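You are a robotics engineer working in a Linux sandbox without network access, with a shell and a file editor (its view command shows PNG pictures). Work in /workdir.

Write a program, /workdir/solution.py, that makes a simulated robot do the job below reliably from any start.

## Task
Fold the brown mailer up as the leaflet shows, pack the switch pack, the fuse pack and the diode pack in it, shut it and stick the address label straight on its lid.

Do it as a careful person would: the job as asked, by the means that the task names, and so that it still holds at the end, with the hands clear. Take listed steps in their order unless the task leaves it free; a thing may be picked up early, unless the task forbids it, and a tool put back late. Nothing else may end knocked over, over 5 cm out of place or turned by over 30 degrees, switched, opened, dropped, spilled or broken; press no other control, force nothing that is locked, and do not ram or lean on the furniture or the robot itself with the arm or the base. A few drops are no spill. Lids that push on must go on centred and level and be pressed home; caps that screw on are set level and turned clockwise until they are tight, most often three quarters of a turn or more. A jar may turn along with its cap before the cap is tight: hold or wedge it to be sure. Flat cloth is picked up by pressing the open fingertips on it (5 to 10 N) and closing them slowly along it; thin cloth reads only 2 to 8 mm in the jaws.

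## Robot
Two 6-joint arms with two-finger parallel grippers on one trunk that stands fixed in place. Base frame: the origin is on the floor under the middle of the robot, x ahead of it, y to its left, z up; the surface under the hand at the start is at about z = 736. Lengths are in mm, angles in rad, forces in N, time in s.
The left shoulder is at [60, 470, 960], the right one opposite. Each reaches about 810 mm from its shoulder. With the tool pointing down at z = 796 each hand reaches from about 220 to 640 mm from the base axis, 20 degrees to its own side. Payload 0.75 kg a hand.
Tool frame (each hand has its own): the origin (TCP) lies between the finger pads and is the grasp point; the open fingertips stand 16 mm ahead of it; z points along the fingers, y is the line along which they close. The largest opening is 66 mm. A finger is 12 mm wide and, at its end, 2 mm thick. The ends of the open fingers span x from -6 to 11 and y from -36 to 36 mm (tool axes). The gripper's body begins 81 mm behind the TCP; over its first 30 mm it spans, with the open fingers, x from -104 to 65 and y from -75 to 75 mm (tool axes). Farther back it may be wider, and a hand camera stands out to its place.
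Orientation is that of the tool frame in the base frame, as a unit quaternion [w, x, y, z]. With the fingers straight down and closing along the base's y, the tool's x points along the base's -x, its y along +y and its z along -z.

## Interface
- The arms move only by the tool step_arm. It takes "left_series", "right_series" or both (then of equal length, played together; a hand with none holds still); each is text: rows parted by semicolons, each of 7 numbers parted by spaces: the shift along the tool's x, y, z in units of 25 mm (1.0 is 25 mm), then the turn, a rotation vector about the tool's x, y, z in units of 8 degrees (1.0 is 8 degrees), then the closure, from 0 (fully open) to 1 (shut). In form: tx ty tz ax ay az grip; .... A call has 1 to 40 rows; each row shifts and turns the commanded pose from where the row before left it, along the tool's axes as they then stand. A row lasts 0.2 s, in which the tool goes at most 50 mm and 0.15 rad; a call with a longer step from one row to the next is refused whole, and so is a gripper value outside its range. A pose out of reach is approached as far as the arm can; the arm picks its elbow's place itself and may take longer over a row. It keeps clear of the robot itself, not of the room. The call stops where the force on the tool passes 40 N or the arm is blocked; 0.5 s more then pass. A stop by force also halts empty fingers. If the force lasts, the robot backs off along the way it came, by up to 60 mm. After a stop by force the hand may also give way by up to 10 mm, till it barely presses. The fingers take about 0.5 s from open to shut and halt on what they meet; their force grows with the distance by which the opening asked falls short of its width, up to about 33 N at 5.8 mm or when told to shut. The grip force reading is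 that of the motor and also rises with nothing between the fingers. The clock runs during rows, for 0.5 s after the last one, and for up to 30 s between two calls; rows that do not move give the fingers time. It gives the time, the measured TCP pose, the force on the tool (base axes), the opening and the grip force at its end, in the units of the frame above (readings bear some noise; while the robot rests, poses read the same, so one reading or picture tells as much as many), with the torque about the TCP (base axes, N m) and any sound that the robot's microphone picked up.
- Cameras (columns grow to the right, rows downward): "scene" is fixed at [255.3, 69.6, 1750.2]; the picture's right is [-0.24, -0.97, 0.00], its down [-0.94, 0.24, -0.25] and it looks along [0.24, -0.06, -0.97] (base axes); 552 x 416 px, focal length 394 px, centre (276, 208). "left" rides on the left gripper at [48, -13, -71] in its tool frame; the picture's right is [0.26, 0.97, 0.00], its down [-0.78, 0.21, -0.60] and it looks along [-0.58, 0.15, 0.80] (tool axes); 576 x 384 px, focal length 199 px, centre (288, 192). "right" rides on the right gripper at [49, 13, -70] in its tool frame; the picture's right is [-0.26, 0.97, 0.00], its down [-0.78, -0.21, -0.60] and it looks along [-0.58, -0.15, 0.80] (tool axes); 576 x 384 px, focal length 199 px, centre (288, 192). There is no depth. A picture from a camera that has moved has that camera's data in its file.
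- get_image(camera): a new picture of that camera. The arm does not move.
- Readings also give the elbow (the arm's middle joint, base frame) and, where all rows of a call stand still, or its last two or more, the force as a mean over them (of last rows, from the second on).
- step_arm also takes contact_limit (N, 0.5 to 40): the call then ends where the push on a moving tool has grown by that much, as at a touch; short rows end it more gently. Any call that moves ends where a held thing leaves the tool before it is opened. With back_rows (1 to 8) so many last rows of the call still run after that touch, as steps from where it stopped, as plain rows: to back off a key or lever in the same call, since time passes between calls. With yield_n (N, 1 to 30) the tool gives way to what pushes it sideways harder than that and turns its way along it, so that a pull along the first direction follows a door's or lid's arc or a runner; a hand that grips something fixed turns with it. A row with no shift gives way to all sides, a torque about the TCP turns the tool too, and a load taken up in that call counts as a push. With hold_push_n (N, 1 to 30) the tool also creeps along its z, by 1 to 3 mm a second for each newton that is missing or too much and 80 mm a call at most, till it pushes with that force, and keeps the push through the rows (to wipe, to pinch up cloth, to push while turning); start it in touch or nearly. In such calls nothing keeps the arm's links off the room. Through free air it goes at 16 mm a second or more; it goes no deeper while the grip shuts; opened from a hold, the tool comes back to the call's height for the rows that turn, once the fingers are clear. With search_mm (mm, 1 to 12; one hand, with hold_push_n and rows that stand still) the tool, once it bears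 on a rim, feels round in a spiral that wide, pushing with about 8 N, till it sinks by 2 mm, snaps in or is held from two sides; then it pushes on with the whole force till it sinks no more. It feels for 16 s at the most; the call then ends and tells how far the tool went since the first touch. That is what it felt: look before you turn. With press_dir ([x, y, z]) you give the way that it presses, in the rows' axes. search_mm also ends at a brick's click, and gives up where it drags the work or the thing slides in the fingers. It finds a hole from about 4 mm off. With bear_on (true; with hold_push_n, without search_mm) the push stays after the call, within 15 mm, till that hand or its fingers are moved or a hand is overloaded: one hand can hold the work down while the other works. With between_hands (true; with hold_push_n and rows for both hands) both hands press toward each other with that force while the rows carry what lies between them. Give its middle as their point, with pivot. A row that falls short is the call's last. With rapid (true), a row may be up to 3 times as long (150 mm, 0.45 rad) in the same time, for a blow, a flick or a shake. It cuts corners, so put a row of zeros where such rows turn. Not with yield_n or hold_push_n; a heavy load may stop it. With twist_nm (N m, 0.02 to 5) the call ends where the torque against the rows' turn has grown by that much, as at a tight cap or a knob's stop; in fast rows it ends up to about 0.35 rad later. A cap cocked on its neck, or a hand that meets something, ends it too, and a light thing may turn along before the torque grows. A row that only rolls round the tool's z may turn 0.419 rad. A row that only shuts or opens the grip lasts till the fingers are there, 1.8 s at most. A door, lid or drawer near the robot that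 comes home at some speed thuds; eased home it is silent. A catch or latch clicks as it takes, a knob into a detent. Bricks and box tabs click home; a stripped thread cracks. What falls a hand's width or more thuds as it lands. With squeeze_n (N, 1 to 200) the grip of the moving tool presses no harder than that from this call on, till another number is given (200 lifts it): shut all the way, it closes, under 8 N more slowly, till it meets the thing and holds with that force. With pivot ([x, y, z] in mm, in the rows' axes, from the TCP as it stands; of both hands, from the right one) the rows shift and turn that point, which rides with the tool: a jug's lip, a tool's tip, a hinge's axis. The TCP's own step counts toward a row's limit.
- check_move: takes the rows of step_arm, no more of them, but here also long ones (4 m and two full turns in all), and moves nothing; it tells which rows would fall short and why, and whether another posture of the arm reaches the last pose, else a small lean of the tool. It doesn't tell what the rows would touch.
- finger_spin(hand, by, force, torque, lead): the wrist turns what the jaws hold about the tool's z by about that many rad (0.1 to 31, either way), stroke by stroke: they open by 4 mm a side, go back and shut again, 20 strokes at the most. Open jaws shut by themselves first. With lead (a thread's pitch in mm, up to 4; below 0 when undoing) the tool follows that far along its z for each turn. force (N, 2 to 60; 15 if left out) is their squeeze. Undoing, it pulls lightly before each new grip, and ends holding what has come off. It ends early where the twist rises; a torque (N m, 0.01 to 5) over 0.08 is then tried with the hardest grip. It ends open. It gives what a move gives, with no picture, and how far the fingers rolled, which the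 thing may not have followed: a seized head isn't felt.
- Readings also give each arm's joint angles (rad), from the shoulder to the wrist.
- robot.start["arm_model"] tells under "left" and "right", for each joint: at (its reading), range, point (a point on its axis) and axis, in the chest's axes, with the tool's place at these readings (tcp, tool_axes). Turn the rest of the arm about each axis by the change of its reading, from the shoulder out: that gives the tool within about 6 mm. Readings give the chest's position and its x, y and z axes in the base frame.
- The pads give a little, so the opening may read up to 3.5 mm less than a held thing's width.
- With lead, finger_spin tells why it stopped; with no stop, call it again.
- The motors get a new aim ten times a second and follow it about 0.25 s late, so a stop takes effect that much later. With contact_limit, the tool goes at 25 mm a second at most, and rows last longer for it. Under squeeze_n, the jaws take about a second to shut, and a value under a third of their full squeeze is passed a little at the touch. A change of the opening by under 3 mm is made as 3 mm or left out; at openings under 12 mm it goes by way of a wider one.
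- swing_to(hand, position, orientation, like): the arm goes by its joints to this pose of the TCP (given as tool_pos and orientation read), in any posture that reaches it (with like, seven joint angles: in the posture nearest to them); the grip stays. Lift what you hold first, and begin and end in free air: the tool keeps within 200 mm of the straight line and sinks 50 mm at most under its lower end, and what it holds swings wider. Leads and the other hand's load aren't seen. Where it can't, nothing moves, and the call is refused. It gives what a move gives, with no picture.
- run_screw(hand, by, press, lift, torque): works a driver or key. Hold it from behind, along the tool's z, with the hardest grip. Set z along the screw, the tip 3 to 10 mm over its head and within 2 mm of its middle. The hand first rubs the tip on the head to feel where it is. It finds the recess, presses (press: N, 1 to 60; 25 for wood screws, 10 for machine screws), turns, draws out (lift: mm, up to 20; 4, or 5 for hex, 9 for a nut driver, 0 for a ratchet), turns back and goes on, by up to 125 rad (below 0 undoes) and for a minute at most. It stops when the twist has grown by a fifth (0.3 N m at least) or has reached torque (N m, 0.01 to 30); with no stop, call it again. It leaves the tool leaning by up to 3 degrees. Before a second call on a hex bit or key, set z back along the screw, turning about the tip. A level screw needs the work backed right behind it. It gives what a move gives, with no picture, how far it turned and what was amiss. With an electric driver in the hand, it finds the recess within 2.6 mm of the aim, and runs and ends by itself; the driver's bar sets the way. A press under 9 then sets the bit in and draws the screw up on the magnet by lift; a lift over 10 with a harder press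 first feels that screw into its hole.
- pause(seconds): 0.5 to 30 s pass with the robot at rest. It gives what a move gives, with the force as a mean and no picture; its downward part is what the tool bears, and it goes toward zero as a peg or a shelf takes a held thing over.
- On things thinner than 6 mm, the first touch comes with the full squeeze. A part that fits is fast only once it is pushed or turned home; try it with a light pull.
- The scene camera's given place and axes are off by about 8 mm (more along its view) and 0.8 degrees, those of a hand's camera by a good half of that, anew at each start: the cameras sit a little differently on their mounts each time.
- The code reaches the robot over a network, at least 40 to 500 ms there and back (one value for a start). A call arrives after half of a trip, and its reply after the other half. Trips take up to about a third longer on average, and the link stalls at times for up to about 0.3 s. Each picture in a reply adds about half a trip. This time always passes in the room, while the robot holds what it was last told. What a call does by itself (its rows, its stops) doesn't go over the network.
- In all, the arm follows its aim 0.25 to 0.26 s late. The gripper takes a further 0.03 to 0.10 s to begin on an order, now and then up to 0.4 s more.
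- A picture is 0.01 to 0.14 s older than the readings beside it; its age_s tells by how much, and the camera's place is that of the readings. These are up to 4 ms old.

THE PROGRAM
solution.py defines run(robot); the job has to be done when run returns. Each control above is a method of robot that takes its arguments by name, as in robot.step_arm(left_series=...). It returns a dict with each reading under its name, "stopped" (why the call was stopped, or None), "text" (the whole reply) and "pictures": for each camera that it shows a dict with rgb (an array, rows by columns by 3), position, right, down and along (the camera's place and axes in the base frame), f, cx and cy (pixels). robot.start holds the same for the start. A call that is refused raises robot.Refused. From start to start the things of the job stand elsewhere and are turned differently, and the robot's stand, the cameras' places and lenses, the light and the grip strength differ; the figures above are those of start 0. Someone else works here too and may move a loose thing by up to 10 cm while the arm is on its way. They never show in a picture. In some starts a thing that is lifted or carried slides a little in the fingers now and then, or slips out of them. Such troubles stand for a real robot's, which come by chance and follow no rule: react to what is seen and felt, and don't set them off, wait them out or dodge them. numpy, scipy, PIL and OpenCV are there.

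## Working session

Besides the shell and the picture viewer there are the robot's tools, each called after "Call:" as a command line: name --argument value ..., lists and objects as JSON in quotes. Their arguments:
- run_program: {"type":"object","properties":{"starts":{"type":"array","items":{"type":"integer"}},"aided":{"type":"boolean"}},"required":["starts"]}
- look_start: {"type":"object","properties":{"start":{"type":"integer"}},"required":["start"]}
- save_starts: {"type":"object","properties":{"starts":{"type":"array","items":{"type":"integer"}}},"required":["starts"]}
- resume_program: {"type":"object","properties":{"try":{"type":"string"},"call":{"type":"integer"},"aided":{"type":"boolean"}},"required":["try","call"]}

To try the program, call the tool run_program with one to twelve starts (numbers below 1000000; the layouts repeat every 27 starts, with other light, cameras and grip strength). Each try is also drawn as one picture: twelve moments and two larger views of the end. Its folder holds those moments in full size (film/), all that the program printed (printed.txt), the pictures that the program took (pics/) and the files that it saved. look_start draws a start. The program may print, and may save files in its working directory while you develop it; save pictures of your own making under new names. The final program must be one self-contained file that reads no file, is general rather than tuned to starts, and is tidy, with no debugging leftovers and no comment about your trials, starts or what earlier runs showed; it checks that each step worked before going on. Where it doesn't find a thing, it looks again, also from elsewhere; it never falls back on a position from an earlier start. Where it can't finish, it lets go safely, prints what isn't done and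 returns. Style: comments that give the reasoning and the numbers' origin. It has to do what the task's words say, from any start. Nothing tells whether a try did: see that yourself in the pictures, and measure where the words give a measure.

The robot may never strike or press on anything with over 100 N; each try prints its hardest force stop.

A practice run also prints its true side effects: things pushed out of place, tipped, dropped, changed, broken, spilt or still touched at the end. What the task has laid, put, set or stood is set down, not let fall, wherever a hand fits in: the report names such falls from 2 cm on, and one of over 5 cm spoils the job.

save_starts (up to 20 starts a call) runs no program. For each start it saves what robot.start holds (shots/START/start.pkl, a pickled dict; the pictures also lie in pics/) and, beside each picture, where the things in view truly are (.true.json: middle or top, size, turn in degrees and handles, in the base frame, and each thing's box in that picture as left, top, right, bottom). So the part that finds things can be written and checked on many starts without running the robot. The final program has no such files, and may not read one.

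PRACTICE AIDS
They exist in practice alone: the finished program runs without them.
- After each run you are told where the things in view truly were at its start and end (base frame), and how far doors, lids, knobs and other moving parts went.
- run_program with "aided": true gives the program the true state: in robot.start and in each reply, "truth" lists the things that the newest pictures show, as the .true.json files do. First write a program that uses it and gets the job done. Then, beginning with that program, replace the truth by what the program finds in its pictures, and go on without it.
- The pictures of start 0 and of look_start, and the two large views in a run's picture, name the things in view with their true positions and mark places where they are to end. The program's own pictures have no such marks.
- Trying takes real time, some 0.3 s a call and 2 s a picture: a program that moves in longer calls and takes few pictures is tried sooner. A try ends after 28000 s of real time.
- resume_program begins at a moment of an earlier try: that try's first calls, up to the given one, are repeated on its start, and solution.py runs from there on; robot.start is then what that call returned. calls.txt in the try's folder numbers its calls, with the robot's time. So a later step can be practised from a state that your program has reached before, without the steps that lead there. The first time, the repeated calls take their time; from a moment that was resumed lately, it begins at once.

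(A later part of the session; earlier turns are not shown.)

View /workdir/v/s.png

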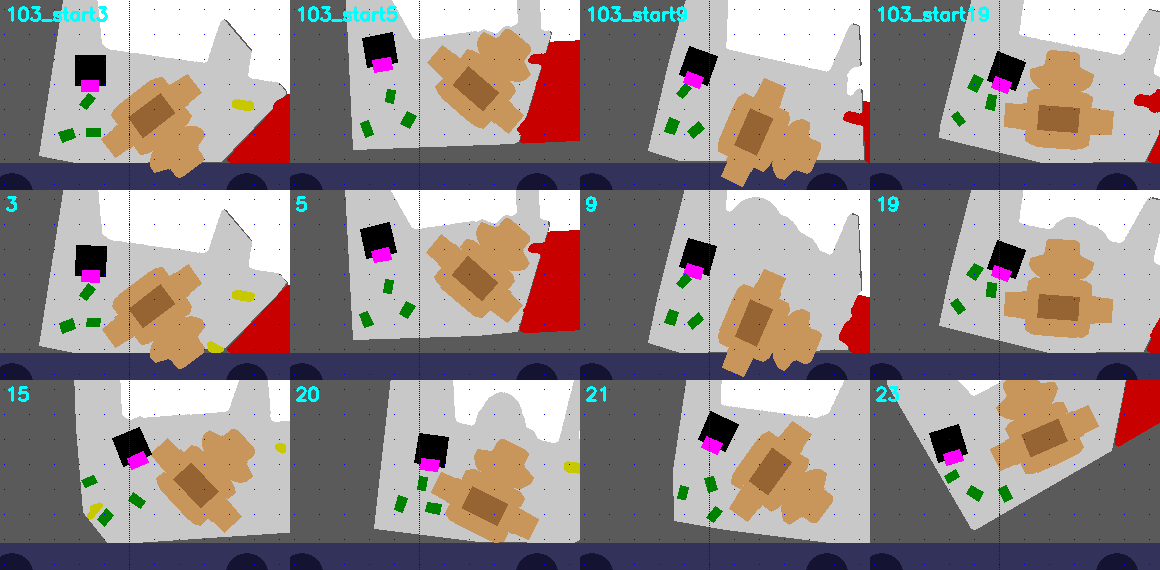

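```bash
cd /workdir && sed -n 1,260p src/55_strokes.py
```

```text
# ---------------------------------------------------------------------------
# Strokes: what a hand does, told in the mailer's frame
# ---------------------------------------------------------------------------
# A stroke can be made in many ways, with the hand leaning this way or that.
# All of them are worked out together, so that the arms can take their pick.

DOWN = turn(Y, 180)
BOTH = (1, -1)
ALL_ROUND = np.arange(0, 360, 15)
UPPER_ROLLS = (90, 135, 180, 225, 270)
TIPPING = 28.0  # lifting the front wall by that much leaves room for a fingertip under the sides

# axes: the tool's orientation.  spot: where it touches, on the flat blank.  finger: the
# one that touches (+-1, along the tool's y).  follow: the share of a panel's turn that the tool makes too.
Ways = namedtuple('Ways', 'axes spot finger follow cost')
# A pose on a stroke, for each way.  shape is how the mailer is bent by then;
# the hand has to be clear of all its panels but those named in touching.
Key = namedtuple('Key', 'tool gap shape touching speed push wait', defaults=((), 60.0, NO_PUSH, 0.0))


def leaning(azimuth, elevation, roll):
    """The orientation that has the wrist in this direction from the tip.  At roll 180
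    the big camera is uppermost; at 90 the finger +1 is, at 270 the finger -1."""
    return turn(Z, azimuth) @ turn(Y, 90 - np.asarray(elevation)) @ DOWN @ turn(Z, -np.asarray(roll))


def all_ways(spots, azimuths, elevations, rolls, fingers=(1,), follows=(0,)):
    spot, azimuth, elevation, roll, finger, follow = map(np.array, zip(*itertools.product(
        spots, azimuths, elevations, rolls, fingers, follows)))
    return Ways(leaning(azimuth, elevation, roll), spot.astype(float), finger, follow, np.zeros(len(spot)))


def some(ways, index):
    return Ways(*(values[index] for values in ways))


def fingertip(finger, gap):
    return TIP + np.multiply.outer(finger, Y) * gap / 2


def touching(axes, finger, gap, point, toward):
    """The tool pose in which the fingertip's corner that leads in this direction is at the point."""
    lead = np.clip(8 * rotate(inverse(axes), toward), -1, 1)
    return placed(axes, fingertip(finger, gap) + lead * (np.ptp(TIP_X) / 2, 0 if gap else 1.5, 0), point)


def backed_off(key, back=30.0, up=12.0):
    return key._replace(tool=shift(up * Z) @ key.tool @ shift(-back * Z), speed=100.0, push=NO_PUSH, wait=0.0)


class Stroke:
    """The ways in which keys_for(shape, ways) leaves the hand clear of table and mailer.
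    The first two keys are free of the card; the third touches it or takes hold.
    Each of the variants gives other angles that some hinges may take meanwhile.
    toll(arm, ways, stations) gives further costs, by station and way."""

    def __init__(self, shape, ways, keys_for, variants=(), picking=False, toll=None):
        self.keys_for, self.picking, self.toll = keys_for, picking, toll
        keys = keys_for(shape, ways)
        room, alive = np.full((2, len(ways.cost)), np.inf), np.arange(len(ways.cost))
        varied = [key._replace(shape=key.shape.bent(angles)) for key in keys[2:] for angles in variants]
        for key in keys[len(keys) // 2:] + keys[:len(keys) // 2] + varied:
            hand = hand_balls(key.gap)
            balls = moved_balls(key.tool[alive], hand)
            gaps = np.minimum(key.shape.distance(balls[..., :3], [n for n in NAMES if n not in key.touching]) - hand[:, 3],
                              1.5 * (balls[..., 2] - hand[:, 3]))
            # The farther from the tips, the less sure is a ball's place relative to the card.
            # The first key is reached at speed and before a close look.
            shares = (gaps - 10) / 6 if key is keys[0] else (gaps + 1) / (np.minimum(0.17 * (TIP_Z - hand[:, 2]), 20) + 1)
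            room[:, alive] = np.minimum(room[:, alive], [part.min(1) for part in np.split(shares, [20], 1)])
            alive = alive[room[:, alive].min(0) > 0.3]
        # A finger that brushes the card does less harm than the hand's body.
        self.ways = some(ways._replace(cost=ways.cost + [2, 5] @ np.maximum([[1.0], [1.25]] - room, 0) ** 2), alive)
        self.keys = [key._replace(tool=key.tool[alive]) for key in keys]

    def keeping(self, index):
        """A copy with only these ways."""
        kept = copy.copy(self)
        kept.ways, kept.keys = some(self.ways, index), [key._replace(tool=key.tool[index]) for key in self.keys]
        return kept

    def thinned(self, count):
        """A copy with no more than that many ways, cheap ones by preference."""
        return self.keeping(np.argsort(self.ways.cost + np.random.default_rng(0).uniform(0, 3, len(self.ways.cost)))[:count])

    def single(self, index, shape):
        """The keys of one way, for the mailer's shape as it is known now."""
        return [key._replace(tool=key.tool[0]) for key in self.keys_for(shape, some(self.ways, [index]))]


def pressing(shape, spots, variants=(), push=-18 * Z):
    """The shut fingertips come down on one of these spots (in the mailer's frame)."""
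    def keys_for(shape, ways):
        on = Key(touching(ways.axes, 1, 0, ways.spot, -Z), 0, shape, speed=12, push=push, wait=0.2)
        return [backed_off(on, 20, 25), backed_off(on, 0, 6), on]

    return Stroke(shape, all_ways(spots, ALL_ROUND[::2], (43, 54, 68), UPPER_ROLLS), keys_for, variants)


def bearing_down(shape, name, force):
    """The shut fingers lie across the hinge at the top of this panel and press it down."""
    def keys_for(shape, ways):
        tool = touching(ways.axes, 1, 0, apply(shape.frame[name], ways.spot) + (MID + 10 * FINGER_TAPER) * Z, -Z) @ shift(10 * Z)
        on = Key(tool, 0, shape, speed=12, push=-force * Z, wait=1.0)
        return [backed_off(on, 20, 25), backed_off(on, 0, 7), on._replace(push=on.push / 2), on, backed_off(on, 0, 7), backed_off(on, 20, 25)]

    azimuths = heading(PANELS[name].outward) + np.arange(-45, 46, 15)
    return Stroke(shape, all_ways(spots_on(name, 0, (-15, 0, 15), MID), azimuths, (14, 22, 30), UPPER_ROLLS), keys_for)


def rocking(shape, name, spots, goal, force):
    """The shut fingertips press a panel down, at one of these spots of the blank, until the goal is reached."""
    def keys_for(shape, ways):
        arc = [Key(touching(ways.axes, 1, 0, apply(bent.frame[name], ways.spot), -Z), 0, bent, speed=40)
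               for bent in on_the_way(shape, [goal])]
        home = arc[-1]._replace(push=-force * Z, wait=1.5)
        return [backed_off(arc[0], 30, 25), backed_off(arc[0], 0, 10), *arc, home, backed_off(home, 0, 8), backed_off(home, 30, 25)]

    return Stroke(shape, all_ways(spots, ALL_ROUND[::2], (43, 54, 68, 80), UPPER_ROLLS), keys_for)


def flap_length(name):
    panel = PANELS[name]
    return ((panel.outline - panel.hinge[:2]) @ panel.outward[:2]).max()


def spots_on(name, out, along, z=0.0):
    """Points of the blank that far out from a panel's hinge and along it; z = 0 is the underside."""
    panel = PANELS[name]
    return [panel.hinge * LEVEL + o * panel.outward + a * hinge_axis(name) + z * Z
            for o in np.atleast_1d(out) for a in along]


def astride(name, spots, skews, pitches=(0,), finger=-1):
    """Ways in which the hand points at a flat panel's hinge from outside, with a finger toward each face.
    The upper (1) or the lower (-1) finger does the work.  follow is how far the hand is pitched up about the hinge."""
    outward = PANELS[name].outward
    ways = all_ways(spots, heading(outward) + np.array(skews), [0], (90, 270), follows=pitches)
    return ways._replace(finger=finger * np.sign(ways.axes[:, 2, 1]), cost=3 + 3 * ways.axes[:, :3, 2] @ outward)


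def on_the_way(shape, goals, step=18.0):
    """The shapes from this one through each of the goals, no more than a step apart in the sum of their angles."""
    shapes = [shape]
    for goal in goals:
        start = shapes[-1]
        count = int(sum(abs(angle - start.angles[n]) for n, angle in goal.items()) / step) + 1
        shapes += [start.bent({n: start.angles[n] + (angle - start.angles[n]) * k / count for n, angle in goal.items()})
                   for k in range(1, count + 1)]
    return shapes


def raising(shape, name, along, goal, lift, shove, then=()):
    """Raise a flap that lies flat to the goal, at one of these places along its cut edge, which takes the force lift.
    If further goals are given, the finger lets go, slips under the flap and carries it on to them.

    No finger gets under card on a table.  But a steep finger that stands on the table and presses its pad
    against the cut edge carries it up by friction.  The blank yields to that push, and the arm falls back
    by some mm now and then; so the finger goes on shoving the blank toward the other hand while it rises."""
    outward, axis = PANELS[name].outward, hinge_axis(name)

    def keys_for(shape, ways):
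        def key(bent, out, up=0.0, pitch=ways.follow, overlap=0.0, push=NO_PUSH, **more):
            frame = np.eye(4) if bent is shape else bent.frame[name]
            point = apply(frame, ways.spot - overlap * outward) + out * outward + up * Z
            return Key(touching(turn(axis, pitch) @ ways.axes, ways.finger, OPEN, point, -Z), OPEN, bent, (name,),
                       push=rotate(frame, push), **more)

        press, shapes = -shove * outward, on_the_way(shape, [goal], 13)[1:]
        near = key(shape, 5, 6)
        keys = [backed_off(near, 20, 15), near, key(shape, 3.5, push=-4 * Z, speed=12, wait=0.2),
                key(shape, 0, push=press / 4 - 3 * Z, speed=8), key(shape, -2, push=press - 2 * Z, speed=4, wait=0.4)]
        keys += [key(bent, -2 - 8 * k / len(shapes), push=press + lift * Z, speed=25) for k, bent in enumerate(shapes, 1)]
        keys.append(key(shapes[-1], 10, 5))
        if then:
            keys += [key(shape, 12, 8, 48), *(key(shape, out, 2, 48, speed=25) for out in (12, -20))]
            keys += [key(bent, -6, 0, 48, 16, speed=100) for bent in on_the_way(shape, then, 36)[1:]]
            keys += [keys[-3], keys[-5]]
        return keys + [backed_off(keys[-1], 25, 10)]

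    ways = astride(name, spots_on(name, flap_length(name), along, 0.6), (-24, -12, 0, 12, 24), (66, 74, 82))
    return Stroke(shape, ways._replace(cost=6 * ways.cost + (ways.follow < 70)), keys_for)


def under_edge(shape, name, ways, axes, face, gap=OPEN):
    """The tool pose in which a finger bears on a flap's underside with its tip at the way's spot; or, while
    the finger's face (given as a direction toward the tip) leans over the flap, with that face on the flap's edge."""
    panel, frame = PANELS[name], shape.frame[name]
    overlap = flap_length(name) - (ways.spot - panel.hinge) @ panel.outward
    face = rotate(inverse(frame), face)
    lean = np.maximum(np.arctan2(-face[:, 2], -face @ panel.outward), 0)[:, None]
    point = ways.spot + overlap[:, None] * ((1 - np.cos(lean)) * panel.outward - np.sin(lean) * Z)
    return touching(axes, ways.finger, gap, apply(frame, point), frame[:3, 2])


def tipped(shape):
    """How the mailer hangs when its front wall is lifted by TIPPING."""
    angle = np.degrees(np.arcsin(TIPPING / flap_length('bottom')))
    return shape.bent({'bottom': angle, 'front wall': 90 - angle})


def scooping(shape, name, along, hinge, goal, rest):
    """A finger slips under a flap while the mailer is tipped, and bends the hinge to the goal and back to rest."""
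    outward, axis = PANELS[name].outward, hinge_axis(name)

    def keys_for(shape, ways):
        def key(angle, **more):
            bent, pitch = shape.bent({hinge: angle}), turn(axis, 36 + ways.follow * angle)
            return Key(under_edge(bent, name, ways, pitch @ ways.axes, rotate(pitch, -outward)), OPEN, bent, (name, hinge), **more)

        under = Key(touching(key(0).tool, ways.finger, OPEN, ways.spot + 10 * outward + 6 * Z, -Z), OPEN, tipped(shape), (name,), 40)
        near = under._replace(tool=shift(20 * outward) @ under.tool)
        arc = [key(angle) for angle in (*np.linspace(20, goal, 6), (goal + rest) / 2, rest)]
        return [backed_off(near, 20, 15), near, under, *arc, backed_off(arc[-1])]

    spots = spots_on(name, flap_length(name) - 20, along)
    return Stroke(shape, astride(name, spots, range(-36, 37, 12), (0, 0.12, 0.25)), keys_for)


def rolling(shape, names, along, stages):
    """Take the corner of a flap that is bent to an L between the fingers.  The lower finger slips under its
    foot while the mailer is tipped and sets that upright; then the hand swings over the top and shuts.
    Last it tilts inward, which shears the inner wall down and its tab into the slot.
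    A stage gives the hinges' angles, the hand's pitch, how far the finger reaches past the corner, and the opening."""
    foot = names[0]
    outward, axis = PANELS[foot].outward, hinge_axis(foot)
    sandwich = [*names, *(n for n in NAMES if n.endswith('ear'))]

    def keys_for(shape, ways):
        def key(angles, pitch, depth, gap, **more):
            bent = shape.bent(dict(zip(names, angles)))
            point = apply(bent.frame[foot], ways.spot - depth * (outward + max(-cosd(pitch), 0) * Z))
            return Key(placed(turn(axis, pitch) @ ways.axes, fingertip(ways.finger, gap), point), gap, bent, sandwich, **more)

        arc = [key(*stage, speed=60 if stage[1] < 90 else 14) for stage in stages]
        # The hand comes in level and nearly shut, so that the upper finger meets the flap low down and stays outside it.
        near = key(stages[0][0], 44, 0, 18)
        near = near._replace(tool=shift(60 * outward) @ near.tool, shape=shape)
        if arc[0].shape.angles[foot] == 0:
            # Tipping lifts a flat side most near the front.
            near, arc[0] = (k._replace(tool=shift(7 * Z - (ways.spot + 22) * Y) @ k.tool, shape=tipped(k.shape)) for k in (near, arc[0]))
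        angles, _, depth, gap = stages[-1]
        if sum(angles) < 270:
            return [backed_off(near, 15, 10), near, *arc, backed_off(arc[-1], 45, 0)]
        shut, tilted = (key(angles, pitch, depth, gap, speed=14, wait=1.0)._replace(gap=0.0) for pitch in (87, 100))
        off = arc[-1]._replace(gap=30.0, speed=60)
        return [backed_off(near, 15, 10), near, *arc, shut, *2 * [tilted, tilted._replace(gap=30.0, wait=0.6)], off, backed_off(off, 85, 0)]

    return Stroke(shape, astride(foot, spots_on(foot, flap_length(foot), along), range(-36, 37, 4)), keys_for)


def doubling(shape, name, ways, goals, dwell):
    """Fold a flap over toward its parent, from the side of the fold: one finger pushes it round through these goals,
    the other stays just behind the parent.  follow is how far the hand turns."""
    base = PANELS[name].parent

    def keys_for(shape, ways):
        def key(bent):
            left = goals[-1][name] - bent.angles[name]
            frame = bent.frame[base] @ turn(hinge_axis(name), -np.clip(0.6 * left - 6, 0, ways.follow))
```

```bash
cd /workdir && cat > dev/why2.py <<'E'
"""why2.py step layouts: by yaw: stations with room / worker L,R / holder L,R / both"""
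from feas import *
import glob
def bench2(k):
    f=f'/workdir/mock/{k}.gz' if '_' not in k else min(glob.glob(f'/workdir/runs/{k}/state_*.gz'),key=lambda f:int(f.split('_')[-1][:-3]))
    st=pickle.load(gzip.open(f)); r=Room.__new__(Room); r.__dict__.update(st['room']); R=st['rest']; r.put_packs(R.get('things') or R['packs']); A=[]
    for d in st['arms']: a=Arm.__new__(Arm); a.__dict__.update(d); A.append(a)
    return r,A
if __name__=='__main__':
  (n,sh,t),=tasks([int(sys.argv[1])])
  for k in sys.argv[2:]:
    r,arms=bench2(k); r.put_packs({}); print(k)
    for yaw in range(-180,180,20):
        P=lying(*np.meshgrid(*Stations.TICKS[:2],[r.table_z],[yaw,yaw+10],indexing='ij')).reshape(-1,4,4)
        P=P[r.crowding(sh,P)<ROOMY]; a=len(P)
        if not a: continue
        P=P[has_room(r,t,P,ROOMY)]
        if not len(P): print(f'{yaw}:{a}/0',end='  '); continue
        A=np.array([[way_costs(r,a,k,P).min(1,initial=np.inf) for k in t.strokes] for a in arms])
        print(f'{yaw}:{a}/{len(P)}','w%d,%d'%tuple(np.isfinite(A[:,0]).sum(1)),'h%d,%d'%tuple(np.isfinite(A[:,1]).sum(1)),'=%d'%((A[:,0]+A[::-1,1:].sum(1)).min(0)<99).sum(),end='  ')
    print()
E
cd dev; python3 why2.py 0 15 103_start19 20 103_start9
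```

```text
15
-180:302/50 w0,50 h0,50 =0  -160:244/46 w0,46 h0,46 =0  -140:231/64 w0,64 h0,64 =0  -120:247/110 w0,51 h0,109 =0  -100:274/147 w0,6 h0,147 =0  -80:229/113 w0,0 h1,108 =0  -60:169/67 w0,22 h0,65 =0  -40:175/48 w0,48 h0,48 =0  -20:209/37 w0,37 h0,37 =0  0:260/52 w0,52 h1,52 =1  20:288/77 w0,74 h3,77 =3  40:305/109 w0,103 h1,109 =1  60:348/188 w0,132 h1,145 =1  80:412/314 w2,213 h0,131 =0  100:453/293 w5,97 h0,184 =0  120:450/210 w3,24 h0,210 =3  140:423/145 w0,41 h0,145 =0  160:354/80 w0,58 h0,80 =0  
103_start19
-180:144/7 w0,7 h0,7 =0  -160:90/10 w0,10 h0,10 =0  -140:112/9 w0,9 h0,9 =0  -120:151/33 w0,3 h0,33 =0  -100:178/68 w0,0 h3,65 =0  -80:130/40 w0,0 h9,31 =0  -60:93/18 w0,0 h0,18 =0  -40:102/9 w0,2 h0,9 =0  -20:192/1 w0,0 h0,0 =0  0:251/5 w0,3 h1,3 =0  20:262/21 w0,11 h3,18 =0  40:331/65 w0,30 h16,50 =1  60:391/151 w0,71 h32,61 =2  80:417/293 w32,162 h5,28 =0  100:373/221 w44,62 h0,75 =0  120:308/94 w0,9 h0,94 =0  140:231/34 w0,4 h0,34 =0  160:200/14 w0,6 h0,14 =0  
20
-180:219/15 w0,15 h0,15 =0  -160:138/6 w0,6 h0,6 =0  -140:119/4 w0,4 h0,4 =0  -120:172/35 w0,4 h0,35 =0  -100:207/79 w0,0 h1,78 =0  -80:167/64 w0,0 h2,62 =0  -60:119/27 w0,7 h0,27 =0  -40:123/5 w0,5 h0,5 =0  -20:188/0  0:252/14 w0,13 h0,13 =0  20:284/47 w0,28 h0,46 =0  40:322/76 w0,41 h7,69 =0  60:416/166 w0,76 h18,87 =1  80:480/341 w21,197 h3,53 =0  100:415/241 w39,91 h0,83 =1  120:337/87 w1,11 h0,87 =1  140:293/52 w0,7 h0,52 =0  160:279/45 w0,27 h0,45 =0  
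103_start9
-180:191/0  -160:172/0  -140:150/0  -120:142/12 w0,0 h0,12 =0  -100:173/24 w0,0 h0,24 =0  -80:141/16 w0,0 h0,16 =0  -60:133/14 w0,0 h1,13 =0  -40:195/0  -20:233/0  0:264/0  20:297/0  40:362/44 w0,15 h24,42 =15  60:432/162 w0,52 h43,66 =7  80:501/341 w35,91 h6,58 =0  100:452/251 w42,30 h0,100 =1  120:347/78 w4,4 h0,78 =4  140:290/5 w1,0 h0,5 =1  160:232/0  
```

```bash
cd /workdir && sed -n 260,350p src/55_strokes.py && cat dev/ed.py && cat dev/x_one.py
```

```text
            frame = bent.frame[base] @ turn(hinge_axis(name), -np.clip(0.6 * left - 6, 0, ways.follow))
            axes, across = frame @ ways.axes, frame[:, :3, 2]
            height = apply(inverse(bent.frame[base]) @ bent.frame[name], ways.spot[0])[2]
            gap = np.clip(height / (across[0] @ bent.frame[base][:3, 2]), 0, OPEN)
            return Key(under_edge(bent, name, ways, axes, axes[:, :3, 2] - FINGER_TAPER * across, gap), gap, bent, (name, base), 30)

        arc = [key(bent) for bent in on_the_way(shape, goals, 24)]
        near = backed_off(arc[0], 8, 0)
        # The finger that pushed gives way to the flap; the other stays.
        off = arc[-1]._replace(tool=arc[-1].tool @ shift(np.outer(ways.finger, Y) * (OPEN - arc[-1].gap) / 3 - 8 * Z), gap=OPEN)
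        return [backed_off(near), near, *arc[:-1], arc[-1]._replace(wait=dwell), off, backed_off(off, 65, 0)._replace(speed=50)]

    return Stroke(shape, ways, keys_for)


def shutting(shape, stages):
    """Take the corner of lid and tuck flap between the fingertips and lead both through these pairs of angles.
    Then the front finger swings clear, and the other presses the lid home."""
    def keys_for(shape, ways):
        def key(lid, tuck, pitch, gap, inset, **more):
            bent = shape.bent({'lid': lid, 'tuck': tuck})
            tool = placed(turn(X, -pitch) @ ways.axes, fingertip(ways.finger, gap), ways.spot - inset * Y)
            return Key(bent.frame['lid'] @ tool, gap, bent, ('lid', 'tuck'), **{'speed': 35, **more})

        # Either tip bears this far from the corner, as long as the hand opens wide enough.
        insets = [min(40, 29 / cosd(tuck / 2)) for _, tuck in stages]
        arc = [key(lid, tuck, 90 - tuck / 2, 2 * inset * cosd(tuck / 2) + CARD * sind(tuck / 2), inset)
               for (lid, tuck), inset in zip(stages, insets)]
        home = [key(stages[-1][0] + 3, 104, 58, OPEN, 36), key(79, 98, 70, OPEN, 30), key(90, 90, 80, OPEN, 26)]
        near = backed_off(arc[0], 8, 0)
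        return [backed_off(near), near, *arc, *home, home[-1]._replace(push=-14 * Z, wait=2.0), backed_off(home[-1], 60)]

    return Stroke(shape, astride('tuck', spots_on('tuck', 0, (-30, 0, 30)), range(-40, 41, 10)), keys_for)


def sweeping(shape, name, ways, hinge, goal, dwell, rest, rubbing, haste=1.0, slide_to=np.inf, force=0.0, heel=0.0, variants=()):
    """The shut fingers push a panel's underside until the hinge is bent to the goal, dwell, and ease off to rest.
    Meanwhile the hand tips about the mailer's x, haste times faster than the panel, and its tips slide on the panel
    until they are slide_to from its hinge.  They bear with their very end, or with their flank as far back as heel."""
    def keys_for(shape, ways):
        now, panel = shape.angles[hinge], PANELS[name]
        slide = np.outer(np.minimum(slide_to - (ways.spot - panel.hinge) @ panel.outward, 0), panel.outward)

        def key(angle, off=0.0, out=True):
            bent, share = shape.bent({hinge: angle}), (angle - now) / (goal - now)
            frame = bent.frame[name]
            axes = turn(X, ways.follow * min(haste * share, 1)) @ ways.axes
            point = apply(frame, ways.spot + (min(1.5 * share, 1) if out else 1) * slide - (off + FINGER_TAPER * heel) * Z)
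            return Key(touching(axes, 1, 0, point, frame[:3, 2]) @ shift(heel * Z), 0, bent, rubbing,
                       push=force * share * (not off) * frame[:3, 2])

        arc = [key(angle) for angle in np.linspace(now, goal, 9)[1:]]
        home = [key(angle, out=False) for angle in np.linspace(goal, rest, 4)[1:-1]] + [key(rest, 6, False)]
        return [backed_off(key(now, 20), 40), key(now, 6), *arc[:-1], arc[-1]._replace(wait=dwell), *home, backed_off(home[-1])]

    return Stroke(shape, ways, keys_for, variants)


def pinching(shape, name, spots, goals=(), dwell=0.0, rubbing=(), push=NO_PUSH, upright=()):
    """Take a flap by its faces, lead it through these goals, dwelling at the last but one, and let go.
    No second hand is needed: the table takes the hinge's moment under the rest of the blank."""
    def keys_for(shape, ways):
        def key(bent, gap=0.0, **more):
            return Key(bent.frame[name] @ placed(ways.axes, TIP, ways.spot), gap, bent, (name, *rubbing), **more)

        # The hand cannot lie flatter than 38 degrees; a lower flap is scooped up by the closing fingers.
        lack = max(38 - shape.slope(name), 0)
        held = shape.bent({name: shape.angles[name] + lack})
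        keys = [key(held, min(32 + 1.6 * lack, OPEN))._replace(shape=shape, touching=()),
                key(held.bent(upright), speed=30, wait=1.0, push=push)]
        for goal in goals:
            if goal is goals[-1]:
                keys[-1] = keys[-1]._replace(wait=keys[-1].wait + dwell)
            keys += map(key, on_the_way(keys[-1].shape, [goal])[1:])
        keys.append(key(keys[-1].shape, 36 if goals else keys[0].gap, wait=0.6))
        return [backed_off(keys[0], 40, 5), *keys, backed_off(keys[-1], 40, 5)]

    return Stroke(shape, astride(name, spots, np.arange(-50, 51, 12.5)), keys_for)


def handles(shape):
    """The pinches by which the mailer can be towed."""
    grips = {'front wall': spots_on('front wall', 42, (-55, -28, 28, 55), MID)}
    for side in SIDES:
        if shape.locked(side):
            grips[f'{side} outer wall'] = spots_on(f'{side} outer wall', 45, (-25, 0, 25), 4.8)
        elif shape.slope(f'{side} outer wall') < 10:
            grips[f'{side} inner wall'] = spots_on(f'{side} inner wall', 42, (-28, 0, 28), MID)
    # Friction in its hinge leaves the front wall the more upright, the more it was held so.
    upright = {'front wall': 88} if shape.angles['front wall'] > 60 else {}
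    return [pinching(shape, name, spots, upright=upright) for name, spots in grips.items() if shape.slope(name) > 16]
def sub(f,a,b):
    import glob
    f=glob.glob(f'/workdir/src/{f}*.py')[0] if f[0].isdigit() else '/workdir/'+f
    s=open(f).read(); assert s.count(a)==1,(f,a,s.count(a)); open(f,'w').write(s.replace(a,b))
# repeats just the next step(s), with a fine trace; PICS = take both hand pictures every so many rows
exec(open('/workdir/dev/x_job.py').read().split('def main')[0])
exec(open('/workdir/dev/opts.py').read())
def main(robot):
    b=begin(robot,Job)
    if 'FINE' in globals(): fine(FINE,ROWS)
    elif ROWS: fine('perform',ROWS); globals()['_perform']=Handler.perform
    if PICS and 'MOCK' not in globals():
        play=Rig.play
        def p(s,c):
            for i in range(0,len(c),ROWS):
                play(s,c[i:i+ROWS])
                if len(c)>20 and CALL_ROWS==ROWS: [s.view(a) for a in s.arms]
        Rig.play=lambda s,c: p(s,c) if CALL_ROWS==ROWS else play(s,c)
    for i in range(COUNT):
        st=b.steps_left()
        try: st[0].action() if st[0].action else b.fold(st[0],st[1:])
        except Setback as e: log('SETBACK',e); b.recover()
    save(b,'')
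```

```bash
cd /workdir && git status >/dev/null 2>&1 || echo nogit; cp -r src /tmp/src_104; python3 - <<'E'
exec(open('dev/ed.py').read())
sub('55','''def raising(shape, name, along, goal, lift, shove, then=()):
    """Raise a flap that lies flat to the goal, at one of these places along its cut edge, which takes the force lift.
    If further goals are given, the finger lets go, slips under the flap and carries it on to them.
''','''def raising(shape, name, ways, first, last, lift, shove):
    """Raise a panel that lies flat to the first goal, which takes the force lift.
    Then the finger lets go, slips under the panel and carries it on to the last.
''')
sub('55','''OPEN, bent, (name,),
                       push=rotate(frame, push), **more)

        press, shapes = -shove * outward, on_the_way(shape, [goal], 13)[1:]''','''OPEN, bent,
                       carried_by(name), push=rotate(frame, push), **more)

        press, shapes = -shove * outward, on_the_way(shape, [first], 13)[1:]''')
sub('55','''        keys.append(key(shapes[-1], 10, 5))
        if then:
            keys += [key(shape, 12, 8, 48), *(key(shape, out, 2, 48, speed=25) for out in (12, -20))]
            keys += [key(bent, -6, 0, 48, 16, speed=100) for bent in on_the_way(shape, then, 36)[1:]]
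            keys += [keys[-3], keys[-5]]
        return keys + [backed_off(keys[-1], 25, 10)]

    ways = astride(name, spots_on(name, flap_length(name), along, 0.6), (-24, -12, 0, 12, 24), (66, 74, 82))
    return Stroke(shape, ways._replace(cost=6 * ways.cost + (ways.follow < 70)), keys_for)''','''        keys += [key(shapes[-1], 10, 5), key(shape, 12, 8, 48), *(key(shape, out, 2, 48, speed=25) for out in (12, -20))]
        keys += [key(bent, -6, 0, 48, 16, speed=100) for bent in on_the_way(shape, [last], 18 * len(last) - 18)[1:]]
        return keys + [keys[-3], keys[-4], backed_off(keys[-4], 25, 10)]

    return Stroke(shape, ways, keys_for)''')
sub('70','''    return Task([raising(shape, 'front wall', (-50, -25, 25, 50), first, 1.8, 9, [last]),
''','''    ways = astride('front wall', spots_on('front wall', flap_length('front wall'), (-50, -25, 25, 50), 0.6), (-24, -12, 0, 12, 24), (66, 74, 82))
    ways = ways._replace(cost=6 * ways.cost + (ways.follow < 70))
    return Task([raising(shape, 'front wall', ways, first, last, 1.8, 9),
''')
sub('70','''def tip_up(shape):''','''def lift_lid(shape, by_tuck=False):
    first, last = ({'back wall': angle, 'lid': 8} for angle in (32, 100))
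    if by_tuck:
        name, holds = 'tuck', (10, 35, 60)
        ways = astride(name, spots_on(name, flap_length(name), (-35, -12, 12, 35), 0.6), (-24, -12, 0, 12, 24), (66, 74, 82))
        ways = ways._replace(cost=6 * ways.cost + (ways.follow < 70))
    else:
        name, holds = 'lid', (50, 70, 96)
        ways = astride(name, [(sx * 87, 203, 0.6) for sx in BOTH], range(-44, 45, 8), (66, 74, 82))
        squarely = -np.sum(ways.axes[:, :2, 2] * np.sign(ways.spot[:, :2]) * [sind(20), cosd(20)], 1)
        ways = some(ways._replace(cost=18 - 18 * squarely + (ways.follow < 70)), squarely > 0.9)
    return Task([raising(shape, name, ways, first, last, 1.8, 9),
                 pressing(shape, on_card(holds, (-25, 0, 28)), [last], -18 * Z + 4 * Y)], out_of_line(X, 45))


def tip_up(shape):''')
E
python3 build.py; cd dev; cat > t15.py <<'E'
from why2 import *
real={int(d.split('start')[1]):d.split('/')[-1] for d in sorted(glob.glob('/workdir/runs/1*')) if glob.glob(d+'/state_5?.gz')}
real={k%27:v for k,v in real.items()}
B=[bench2(real.get(k,str(k))) for k in range(27)]
if __name__=='__main__':
  print(real); print(' '*8,' '.join(f'{k:2d}' for k in range(27)))
  sh=Mailer()
  for n,t in (('wing',lift_lid(sh)),('tuck',lift_lid(sh,True))): print(f'{n:8}',count(sh,t,B),[len(k.ways.cost) for k in t.strokes])
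  sh=sh.bent({'back wall':45}); t=tip_up(sh); print('rock    ',count(sh,t,B))
  sh=sh.bent({'bottom':45}); t=fold_front_wall(sh); print('front   ',count(sh,t,B))
E
time python3 t15.py
```

```text
nogit
{1: '103_start1', 2: '103_start2', 3: '103_start3', 4: '103_start4', 5: '103_start5', 6: '101_start6', 7: '103_start7', 9: '103_start9', 19: '103_start19'}
          0  1  2  3  4  5  6  7  8  9 10 11 12 13 14 15 16 17 18 19 20 21 22 23 24 25 26
wing     99 99 99 99 90 80 99 99 99 88 99 99 99 99 99 25 99 99 94 75 10 67 99 23 99 99 99 [84, 430]
tuck     99 97 86 55 60  8 91 99 99 25 99 99 99 92 99 14 99 99 48 35  4 34 99  3 99 71 99 [120, 362]
rock     99 99 99 99 99 99 99 99 99 99 99 99 99 99 99 99 99 99 99 99 99 99 99 99 99 99 99
front    99 99 61 14 99 96 99 99 99  9 99 99 99 99 99 99 99 99 99 71 88 99 99 99 99 99 99
real	4m21.275s
user	3m54.619s
sys	0m24.564s
```

```bash
cd /workdir && python3 - <<'E'
exec(open('dev/ed.py').read())
s=open('src/70_folding.py').read()
a=s.index('def lift_lid'); b=s.index('# A crease springs back')
s=s[:a]+'''def lift_lid(shape):
    """With the bottom held down, back wall and lid are one long lever.  The finger takes it by the far
    edge of a wing, which slants by 20 degrees; farther out, the lid's own hinge might break first."""
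    first, last = ({'back wall': angle, 'lid': 8} for angle in (32, 100))
    ways = astride('lid', [(sx * 87, 203, 0.6) for sx in BOTH], range(-44, 45, 8), (66, 74, 82))
    square = -np.sum(ways.axes[:, :2, 2] * np.sign(ways.spot[:, :2]) * [sind(20), cosd(20)], 1)
    ways = some(ways._replace(cost=18 * (1 - square) + (ways.follow < 70)), square > 0.9)
    return Task([raising(shape, 'lid', ways, first, last, 1.8, 9),
                 pressing(shape, on_card((50, 70, 96), (-25, 0, 28)), [last], 4 * Y - 18 * Z)], out_of_line(X, 45))


def tip_up(shape):
    """Once the back crease is broken, the blank is a seesaw."""
    return Task([rocking(shape, 'lid', spots_on('lid', (40, 80), (-30, 0, 30), CARD), {'bottom': shape.angles['back wall']}, 0)])


'''+s[b:]
open('src/70_folding.py','w').write(s)
sub('55','on_the_way(shape, [last], 18 * len(last) - 18)','on_the_way(shape, [last])')
sub('90','''    yield Step('tip the blank up', tip_up, {'bottom': 38, 'back wall': 38, 'front wall': 8}, lambda shape: shape.slope('front wall') > 22)
''','''    yield Step('lift the lid', lift_lid, {'back wall': 44, 'lid': 0}, past({'back wall': 24}))
    yield Step('tip the blank up', tip_up, {'bottom': 44}, lambda shape: shape.slope('front wall') > 22)
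''')
# flat hinges
sub('45','''            mailer = max((likeness(views, trial) - price * min(SURPRISE, by ** 2 / 4), by, trial)
''','''            slack = 4 if creased(mailer, bend) else 0.1
            mailer = max((likeness(views, trial) - price * min(SURPRISE, by ** 2 / slack), by, trial)
''')
sub('50','0.9 if self.nudging else 1.1','0.9 if self.nudging else np.inf')
# arrange
s=open('src/65_handling.py').read()
a=s.index('    def arrange'); b=s.index('    def reach_in')
s=s[:a]+'''    def arrange(self, task, later=(), together=0):
        """Slide the mailer, if need be, to where the task and later ones can be done."""
        room, arms = self.room, self.rig.arms
        goal, shunned, room.nudging = None, [], False
        for attempt in range(20):
            here = self.mailer.pose
            cost, parts = cast_task(room, arms, task, here)
            later, soon, tasks = itertools.tee(later, 3)
            if goal is None and cost < 7 and all(cast_task(room, arms, other, here)[0] < 7
                                                 for other in itertools.islice(soon, together)):
                return parts
            stations = Stations(room, arms, self.mailer, shunned)
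            arrived = goal is not None and Stations.apart(here, stations.poses[goal]) < NEAR
            if parts and (arrived or len(shunned) > 1 or attempt > 15):
                return parts
            if goal is None or arrived or stations.effort[goal] == np.inf:
                goal = stations.best_for(itertools.chain([task], tasks), self.random, 0 if parts else NEAR + 4)
            if parts and (goal is None or Stations.apart(here, stations.poses[goal]) < NEAR):
                return parts
            if goal is None and room.nudging:
                raise Setback('there is no place on the table where the arms can do this')
            if goal is None:
                room.nudging = True
            elif not self.slide(stations.track(goal)):
                goal, shunned = None, shunned + [stations.track(goal)[:3][-1]]
        raise Setback('the mailer does not get to where it can be worked on')

'''+s[b:]
s=s.replace('''DRAGGING_FORCE = 13.0
''','''DRAGGING_FORCE = 13.0
NEAR = 14  # sliding is too rough to bring the mailer any nearer to a station
''')
open('src/65_handling.py','w').write(s)
sub('58','''    def best_for(self, tasks, random):
        """A station that serves the first of the tasks and as many as possible of those after it, or None."""
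        open_to = np.flatnonzero(np.isfinite(self.effort))
''','''    def best_for(self, tasks, random, beyond):
        """A station beyond that distance which serves the first of the tasks and as many as possible of those after it, or None."""
        open_to = np.flatnonzero(np.isfinite(self.effort) & (self.apart(self.poses, self.start) >= beyond))
''')
# packs
sub('75',"{'switch pack': (-28, -28, 0), 'fuse pack': (16, -5, 8), 'diode pack': (34, 34, 8)}","{'switch pack': (-32, -32, 0), 'fuse pack': (14, 2, 8), 'diode pack': (41, 37, 8)}")
sub('75','''        down = Key(shift(hover * Z) @ pack_place(name) @ turn(Z, ways.follow) @ ways.axes, width - 8, shape, walls, 20)
        entered = down._replace(tool=shift((entry - end) * X) @ down.tool)
''','''        def key(x):
            # The fingers widen upward, so near a wall the hand has to lean away from it.
            lean = turn(Y, -1.2 * max(x + width / 2 - 52, 0))
            pose = shift([x, 4, CARD + PACK_HEIGHT + hover]) @ lean @ turn(Z, 90 + ways.follow)
            return Key(pose @ ways.axes, width - 8, shape, walls, 20)

        entered, down = key(entry), key(end)
''')
s=open('src/80_fetching.py').read()
a=s.index('    def new_place'); b=s.index('    def draw_out')
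s=s[:a]+'''    def new_place(self, name, stroke, then, spread, turning, nuisance=lambda spots: 0):
        """Find a place to which the stroke can bring a pack, turning it by up to that much, and
        at which the next stroke can take it.  Gives the parts for both places, or nothing."""
        old, room = self.anchor(name), self.room
        spots = old @ lying(*self.random.normal(0, spread, (2, 3000)), 0, self.random.uniform(0, turning, 3000))
        balls = moved_balls(spots, np.array([[0, 0, 0, 50.0]]))
        if not turning:  # the pack is slid, so nothing may lie between
            balls = np.hstack([balls, (balls + np.r_[old[:3, 3], 10]) / 2])
        spots = spots[(room.clearance(balls) > 0) & (room.from_edge[room.cells(balls[:, 0])] > 45)]
        costs = np.array([way_costs(room, arm, stroke, old[None]) + way_costs(room, arm, stroke, spots)
                          + (way_costs(room, arm, then, spots).min(1) + Stations.apart(spots, old) / 100 + nuisance(spots))[:, None]
                          for arm in self.rig.arms])
        if costs.min(initial=np.inf) == np.inf:
            return []
        arm, chosen, way = np.unravel_index(costs.argmin(), costs.shape)
        return [Part(self.rig.arms[arm], stroke, way, anchor) for anchor in (old, spots[chosen])]

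    def put_aside(self, name):
        """Move a pack out of the space in which the blank is turned and folded, if that gains much."""
        def nuisance(spots):
            distance = norm(spots[:, :2, 3] - WORK_CENTRE)
            worth = (distance > now + 45) & (self.mailer.distance(spots[:, :3, 3]) > 60)
            return np.where(worth, np.maximum(WORK_RADIUS + 60 - distance, 0) / 12, np.inf)

        now = norm(self.things[name][:2, 3] - WORK_CENTRE)
        self.want(name)
        parts = now < WORK_RADIUS and self.new_place(name, taking(name, any_grips()), taking(name, pack_grips()), 130, 360, nuisance)
        if parts:
            self.carry_over(name, *parts)
        self.want(None)

    def carry_over(self, name, start, end):
        self.pick_up(name, start)
        self.set_down(end)

'''+s[b:]
s=s.replace('''        self.wanted = name
        self.room.put_packs(self.things, name)
        task = self.errand''','''        self.want(name)
        task = self.errand''')
s=s.replace('''        elif name not in PACKS:
            raise Setback(f'the {name} is out of reach')
        elif self.within_reach(name, anyhow):
            pick, put = self.new_place(name, anyhow, suitable, 360)
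            self.pick_up(name, pick)
            self.set_down(put)
        else:
            self.draw_out(name, *self.new_place(name, pressing(NOWHERE, [PACK_HEIGHT * Z], push=-9 * Z), anyhow, 0))
''','''            return
        for move, *how in ((self.carry_over, anyhow, suitable, 60, 360),
                           (self.draw_out, pressing(NOWHERE, [PACK_HEIGHT * Z], push=-9 * Z), anyhow, 50, 0)):
            if name in PACKS and (parts := self.new_place(name, *how)):
                needed = np.vstack([swept_balls(*part) for part in parts])[None]
                self.arrange(stow_pack(name, pack_grips(), lambda arm, ways, stations: blocking(self.shape, stations, needed)))
                return move(name, *parts)
        raise Setback(f'the {name} is out of reach')
''')
s=s.replace('''    def fetch(self, name):''','''    def want(self, name):
        self.wanted = name
        self.room.put_packs(self.things, name)

    def fetch(self, name):''')
s=s.replace('''light cartons
''','''light cartons
# The arms can work together only with the mailer near this point; the flat blank reaches 270 mm from its bottom's middle.
WORK_CENTRE, WORK_RADIUS = (380, -130), 320
''')
open('src/80_fetching.py','w').write(s)
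E
sed -n 1,94p src/60_bench.py; grep -n "load" src/35_arms.py
```

```text
# ---------------------------------------------------------------------------
# The bench: knowing where things are, and getting about among them
# ---------------------------------------------------------------------------

# With these joints a hand hangs in front of its shoulder, out of the scene camera's way.
PARKED = np.array([0.0, -0.09, 1.78, 0.0, 1.45, 0.0])
# How large the errors in Arm.set_errors are expected to be, from the robot's description.
ERROR_SIZES = np.repeat([0.03, 0.03, 0.008, 4.0, 0.005, 3.0], 3)
# An arm's joint readings, its camera's pose in the blank's frame, and the weights of that pose's errors.
Sighting = namedtuple('Sighting', 'arm reading camera weight')


class Bench:
    def __init__(self, robot):
        self.rig = Rig(robot)
        self.random = np.random.default_rng(0)
        self.mailer = self.room = None
        self.things = {}  # the poses of the label and the packs, as long as they lie about
        self.wanted = None  # the one of them that is being fetched
        self.delivered = set()
        self.latched = set()  # the sides whose tabs have clicked home

    @property
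    def shape(self):
        return self.mailer.at(np.eye(4))

    # Getting about

    def clearance(self, arm, joints, gap, other_balls):
        """By posture, the arm's gaps to the mailer, the table, the other things, the other arm and the trunk."""
        balls = arm.balls(joints, gap)
        return np.stack([(self.mailer.distance(balls[..., :3]) - balls[..., 3]).min(-1),
                         (balls[..., 2] - balls[..., 3]).min(-1) - self.rig.table_z, self.room.clearance(balls),
                         balls_apart(balls, other_balls), 3 * trunk_gap(arm.shoulder, arm.tool(joints))], -1)

    def route(self, arm, goal, gap, other_balls, wanted=30.0):
        """Joints that lead to the goal and keep clear of everything, or None.  Detours
        lift the arm at the shoulder near either end and, failing that, stray at random."""
        lift = -np.eye(6)[1]
        detours = [[]] + [[arm.q + a * lift, goal + b * lift] for a, b in
                          sorted(itertools.product((0.0, 0.12, 0.3, 0.55), repeat=2), key=sum)[1:]]
        stray = self.random.normal(size=(120, 3, 6)) * [0.2, 0.1, 0.25, 0.2, 0.2, 0.2]
        detours += [[arm.q + a + 0.15 * lift, (arm.q + goal) / 2 + b + 0.5 * lift, goal + c + 0.15 * lift]
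                    for a, b, c in stray]
        best = (np.inf, None)
        for detour in detours:
            stops = [arm.q, *(np.clip(q, JOINT_LOW, JOINT_HIGH) for q in detour), goal]
            joints = np.concatenate([[arm.q]] + [joint_line(a, b) for a, b in zip(stops, stops[1:])])
            fine = ndimage.zoom(joints, (3, 1), order=1, mode='nearest')
            clear = np.min([self.clearance(arm, fine, g, other_balls) for g in {arm.gap, gap}], 0)
            # Near its ends the route cannot be much clearer than they are.
            way = np.r_[0, np.cumsum(norm(np.diff(arm.tool(fine)[:, :3, 3], axis=0)))][:, None]
            needed = np.minimum(wanted, np.minimum(clear[0] + 0.15 * way, clear[-1] + 0.15 * (way[-1] - way)))
            lack = (needed - clear).max()
            if lack < best[0] and np.all(clear > (clear[[0, -1]] - 2).min(0, initial=8)):
                best = (lack, joints[1:])
                if lack < 3:
                    break
        return best[1]

    def travel(self, goals, wanted=30.0):
        """Bring one or both arms to their goals, each given as (joints, opening)."""
        goals = {arm: (q, arm.gap if arm.load else gap) for arm, (q, gap) in goals.items()}
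        for order in itertools.permutations(goals):
            standing = {arm: arm.balls(arm.q, arm.gap) for arm in self.rig.arms}
            paths = []
            for arm in order:
                standing[arm] = arm.balls(*goals[arm])
                if balls_apart(*standing.values()) < 0:
                    break
                joints = self.route(arm, *goals[arm], standing[self.rig.other(arm)], wanted)
                if joints is None:
                    break
                arm.trim = np.zeros(6)  # it belonged to the old posture
                paths.append(Path(arm).through(joints, goals[arm][1], NO_PUSH).wait())
            else:
                steps = np.arange(max(len(path.rows) for path in paths))
                swept = [path.arm.balls(np.array([row.q for row in path.rows]).take(steps, 0, mode='clip'), OPEN)
                         for path in paths]
                for together in [paths] if balls_apart(swept[0], swept[-1]).min() > 25 else zip(paths):
                    self.rig.move(*together)
                for path in paths:
                    if len(path.rows) > 4:
                        path.arm.learn()
                return
        raise Setback('there is no clear way for the arms')

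    def park(self, *arms):
        self.travel({arm: (PARKED, OPEN) for arm in arms or self.rig.arms})

    def viewpoints(self, arm, target, distances, clear=40.0, elevations=(40, 88)):
        """Random postures in which the hand's camera has the target in the part
        of its picture that the fingers leave free."""
        count = 1500
9:# A joint sags under its load, and friction, which grows with the load, leaves it short of its command.
34:        self.load = None
80:        load = sum(self.torques(link, place * Z, -weight * Z) for link, place, weight in WEIGHTS)
83:        self.friction, rubbing = (FRICTION + LOAD_FRICTION * abs(net) for net in (load, load - effort))
84:        lead = (self.friction * self.habits[0] - SAG * load + rubbing * self.sense * (1 + self.habits[1])
170:            # The pads give, so the opening may read 3.5 mm less than the load's width.
171:            if arm.load and arm.reading('gripper_width') < arm.load.width - 5:
172:                name, arm.load, self.squeeze = arm.load.name, None, FULL_SQUEEZE
```

```bash
cd /workdir && python3 - <<'E'
exec(open('dev/ed.py').read())
sub('80','''    def put_aside(self, name):
        """Move a pack out of the space in which the blank is turned and folded, if that gains much."""
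        def nuisance(spots):
            distance = norm(spots[:, :2, 3] - WORK_CENTRE)
            worth = (distance > now + 45) & (self.mailer.distance(spots[:, :3, 3]) > 60)
            return np.where(worth, np.maximum(WORK_RADIUS + 60 - distance, 0) / 12, np.inf)

        now = norm(self.things[name][:2, 3] - WORK_CENTRE)
        self.want(name)
        parts = now < WORK_RADIUS and self.new_place(name, taking(name, any_grips()), taking(name, pack_grips()), 130, 360, nuisance)
        if parts:
            self.carry_over(name, *parts)
        self.want(None)
''','''    def make_room(self):
        """Move the packs out of the space in which the blank is turned and folded, where that gains much."""
        def remoteness(poses):
            return norm(poses[..., :2, 3] - WORK_CENTRE)

        def nuisance(spots, least):
            worth = (remoteness(spots) > least) & (self.mailer.distance(spots[:, :3, 3]) > 60)
            return np.where(worth, np.maximum(WORK_RADIUS + 60 - remoteness(spots), 0) / 12, np.inf)

        self.put_back()
        for name in PACKS.keys() - self.things.keys():
            self.find(name)
        for distance, name in sorted((remoteness(self.things[name]), name) for name in PACKS.keys() & self.things.keys()):
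            self.want(name)
            if distance < WORK_RADIUS and (parts := self.new_place(name, taking(name, any_grips()), taking(name, pack_grips()),
                                                                   130, 360, partial(nuisance, least=distance + 45))):
                self.carry_over(name, *parts)
        self.want(None)
        self.park()
        self.look()
        self.cleared = True

    def put_back(self):
        """Return what a hand holds to where it came from."""
        for arm in self.rig.arms:
            if arm.load:
                self.set_down(Part(arm, taking(arm.load.name, arm.load.grip), 0, arm.load.origin))
''')
sub('80','''part.anchor @ shift(PACK_HEIGHT * Z)
        self.let_go(arm)''','''part.anchor @ shift(height_of(arm.load.name) * Z)
        self.let_go(arm)''')
sub('90','''            for arm in self.rig.arms:
                if arm.load:
                    self.set_down(Part(arm, taking(arm.load.name, arm.load.grip), 0, arm.load.origin))
''','''            self.put_back()
''')
sub('90','''        steps = [*tray_steps(self.latched),''','''        steps = [Step('make room', None, {}, lambda shape: self.cleared, self.make_room), *tray_steps(self.latched),
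                ''')
sub('60','''        self.delivered = set()
''','''        self.cleared = False  # whether the packs have been moved out of the blank's way
        self.delivered = set()
''')
sub('dev/hooks.py','b.wanted=None;',"b.wanted=None; b.cleared=st['angles']['back wall']>5;")
E
cat dev/mock.py; cat > dev/x_first.py <<'E'
def main(robot):
    b=begin(robot,Job); left=b.steps_left
    def few():
        s=left(); n=[x.name for x in s]; return s if LASTSTEP in n else []
    Job.steps_left=lambda b,f=Job.steps_left:(lambda s:s if LASTSTEP in [x.name for x in s] or any(a.load for a in b.rig.arms) else [])(f(b))
    if 'MOCK' not in globals(): fine('perform',8); globals()['_perform']=Handler.perform
    b.work(); save(b,''); log('DONE',f'{time.time()-SPY.t0:.0f}s real')
LASTSTEP='fold the front wall'
E
time ./all.sh x_first 103_start3/state_52 2>&1 | tail -3; ls runs/103_start3 | grep state | head -30 | tr '\n' ' '
```

```text
"""dry run of solution.py from a saved state, without physics or pictures: python3 dev/mock.py [state]"""
import sys,os,gzip,pickle; sys.path.insert(0,os.environ.get('SOLDIR','/workdir'))
os.makedirs('/tmp/mock',exist_ok=True); os.chdir('/tmp/mock')
import solution as S, numpy as np
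f=sys.argv[1] if len(sys.argv)>1 else open('/workdir/dev/resume.txt').read().split()[0]
st=pickle.load(gzip.open(f'/workdir/runs/{f}.gz' if '/' in f else f'/workdir/mock/{f}.gz'))
d='/tmp/mock/'+f.replace('/','_'); os.makedirs(d,exist_ok=True); os.chdir(d)
os.environ['STATE']=f
class R:
    start=st['arms'][0]['reply']; Refused=KeyError
def move(self,*paths,**k):
    for p in paths:
        if p.rows:
            for r in p.rows: p.arm.command(r)
    S.SPY.t+=.2*max([len(p.rows) for p in paths],default=0)+1; S.SPY.n+=1; self.clicks+=1
S.Rig.move=move; S.Rig.settle=lambda *a,**k:None; S.Rig.pause=lambda *a:None; S.Arm.joints=lambda s:s.q
def look(s,*a,guesses=(),**k):
    if guesses: s.mailer=guesses[0]
    s.room.put_packs(s.things,s.wanted); return 1
S.Bench.look=look; S.Rig.view=lambda *a:None; S.spot_closely=lambda v,n,c,g,*a:(1,g); S.Arm.reading=lambda s,k:np.array(s.gap if 'grip' in k else [0,0,0.]); S.MOCK=True; S.save=lambda *a:None
try: S.run(R)
except SystemExit: pass
print(open('log.txt').read(),end='')
grep: /tmp/mock/103_start3/state_52/log.txt: No such file or directory
tail: cannot open '/tmp/mock/103_start3/state_52/log.txt' for reading: No such file or directory
103_start3/state_52:FAIL[] state_116.gz state_135.gz state_142.gz state_149.gz state_152.gz state_163.gz state_170.gz state_177.gz state_184.gz state_191.gz state_198.gz state_52.gz 
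real	0m1.806s
user	0m1.479s
sys	0m0.205s
```

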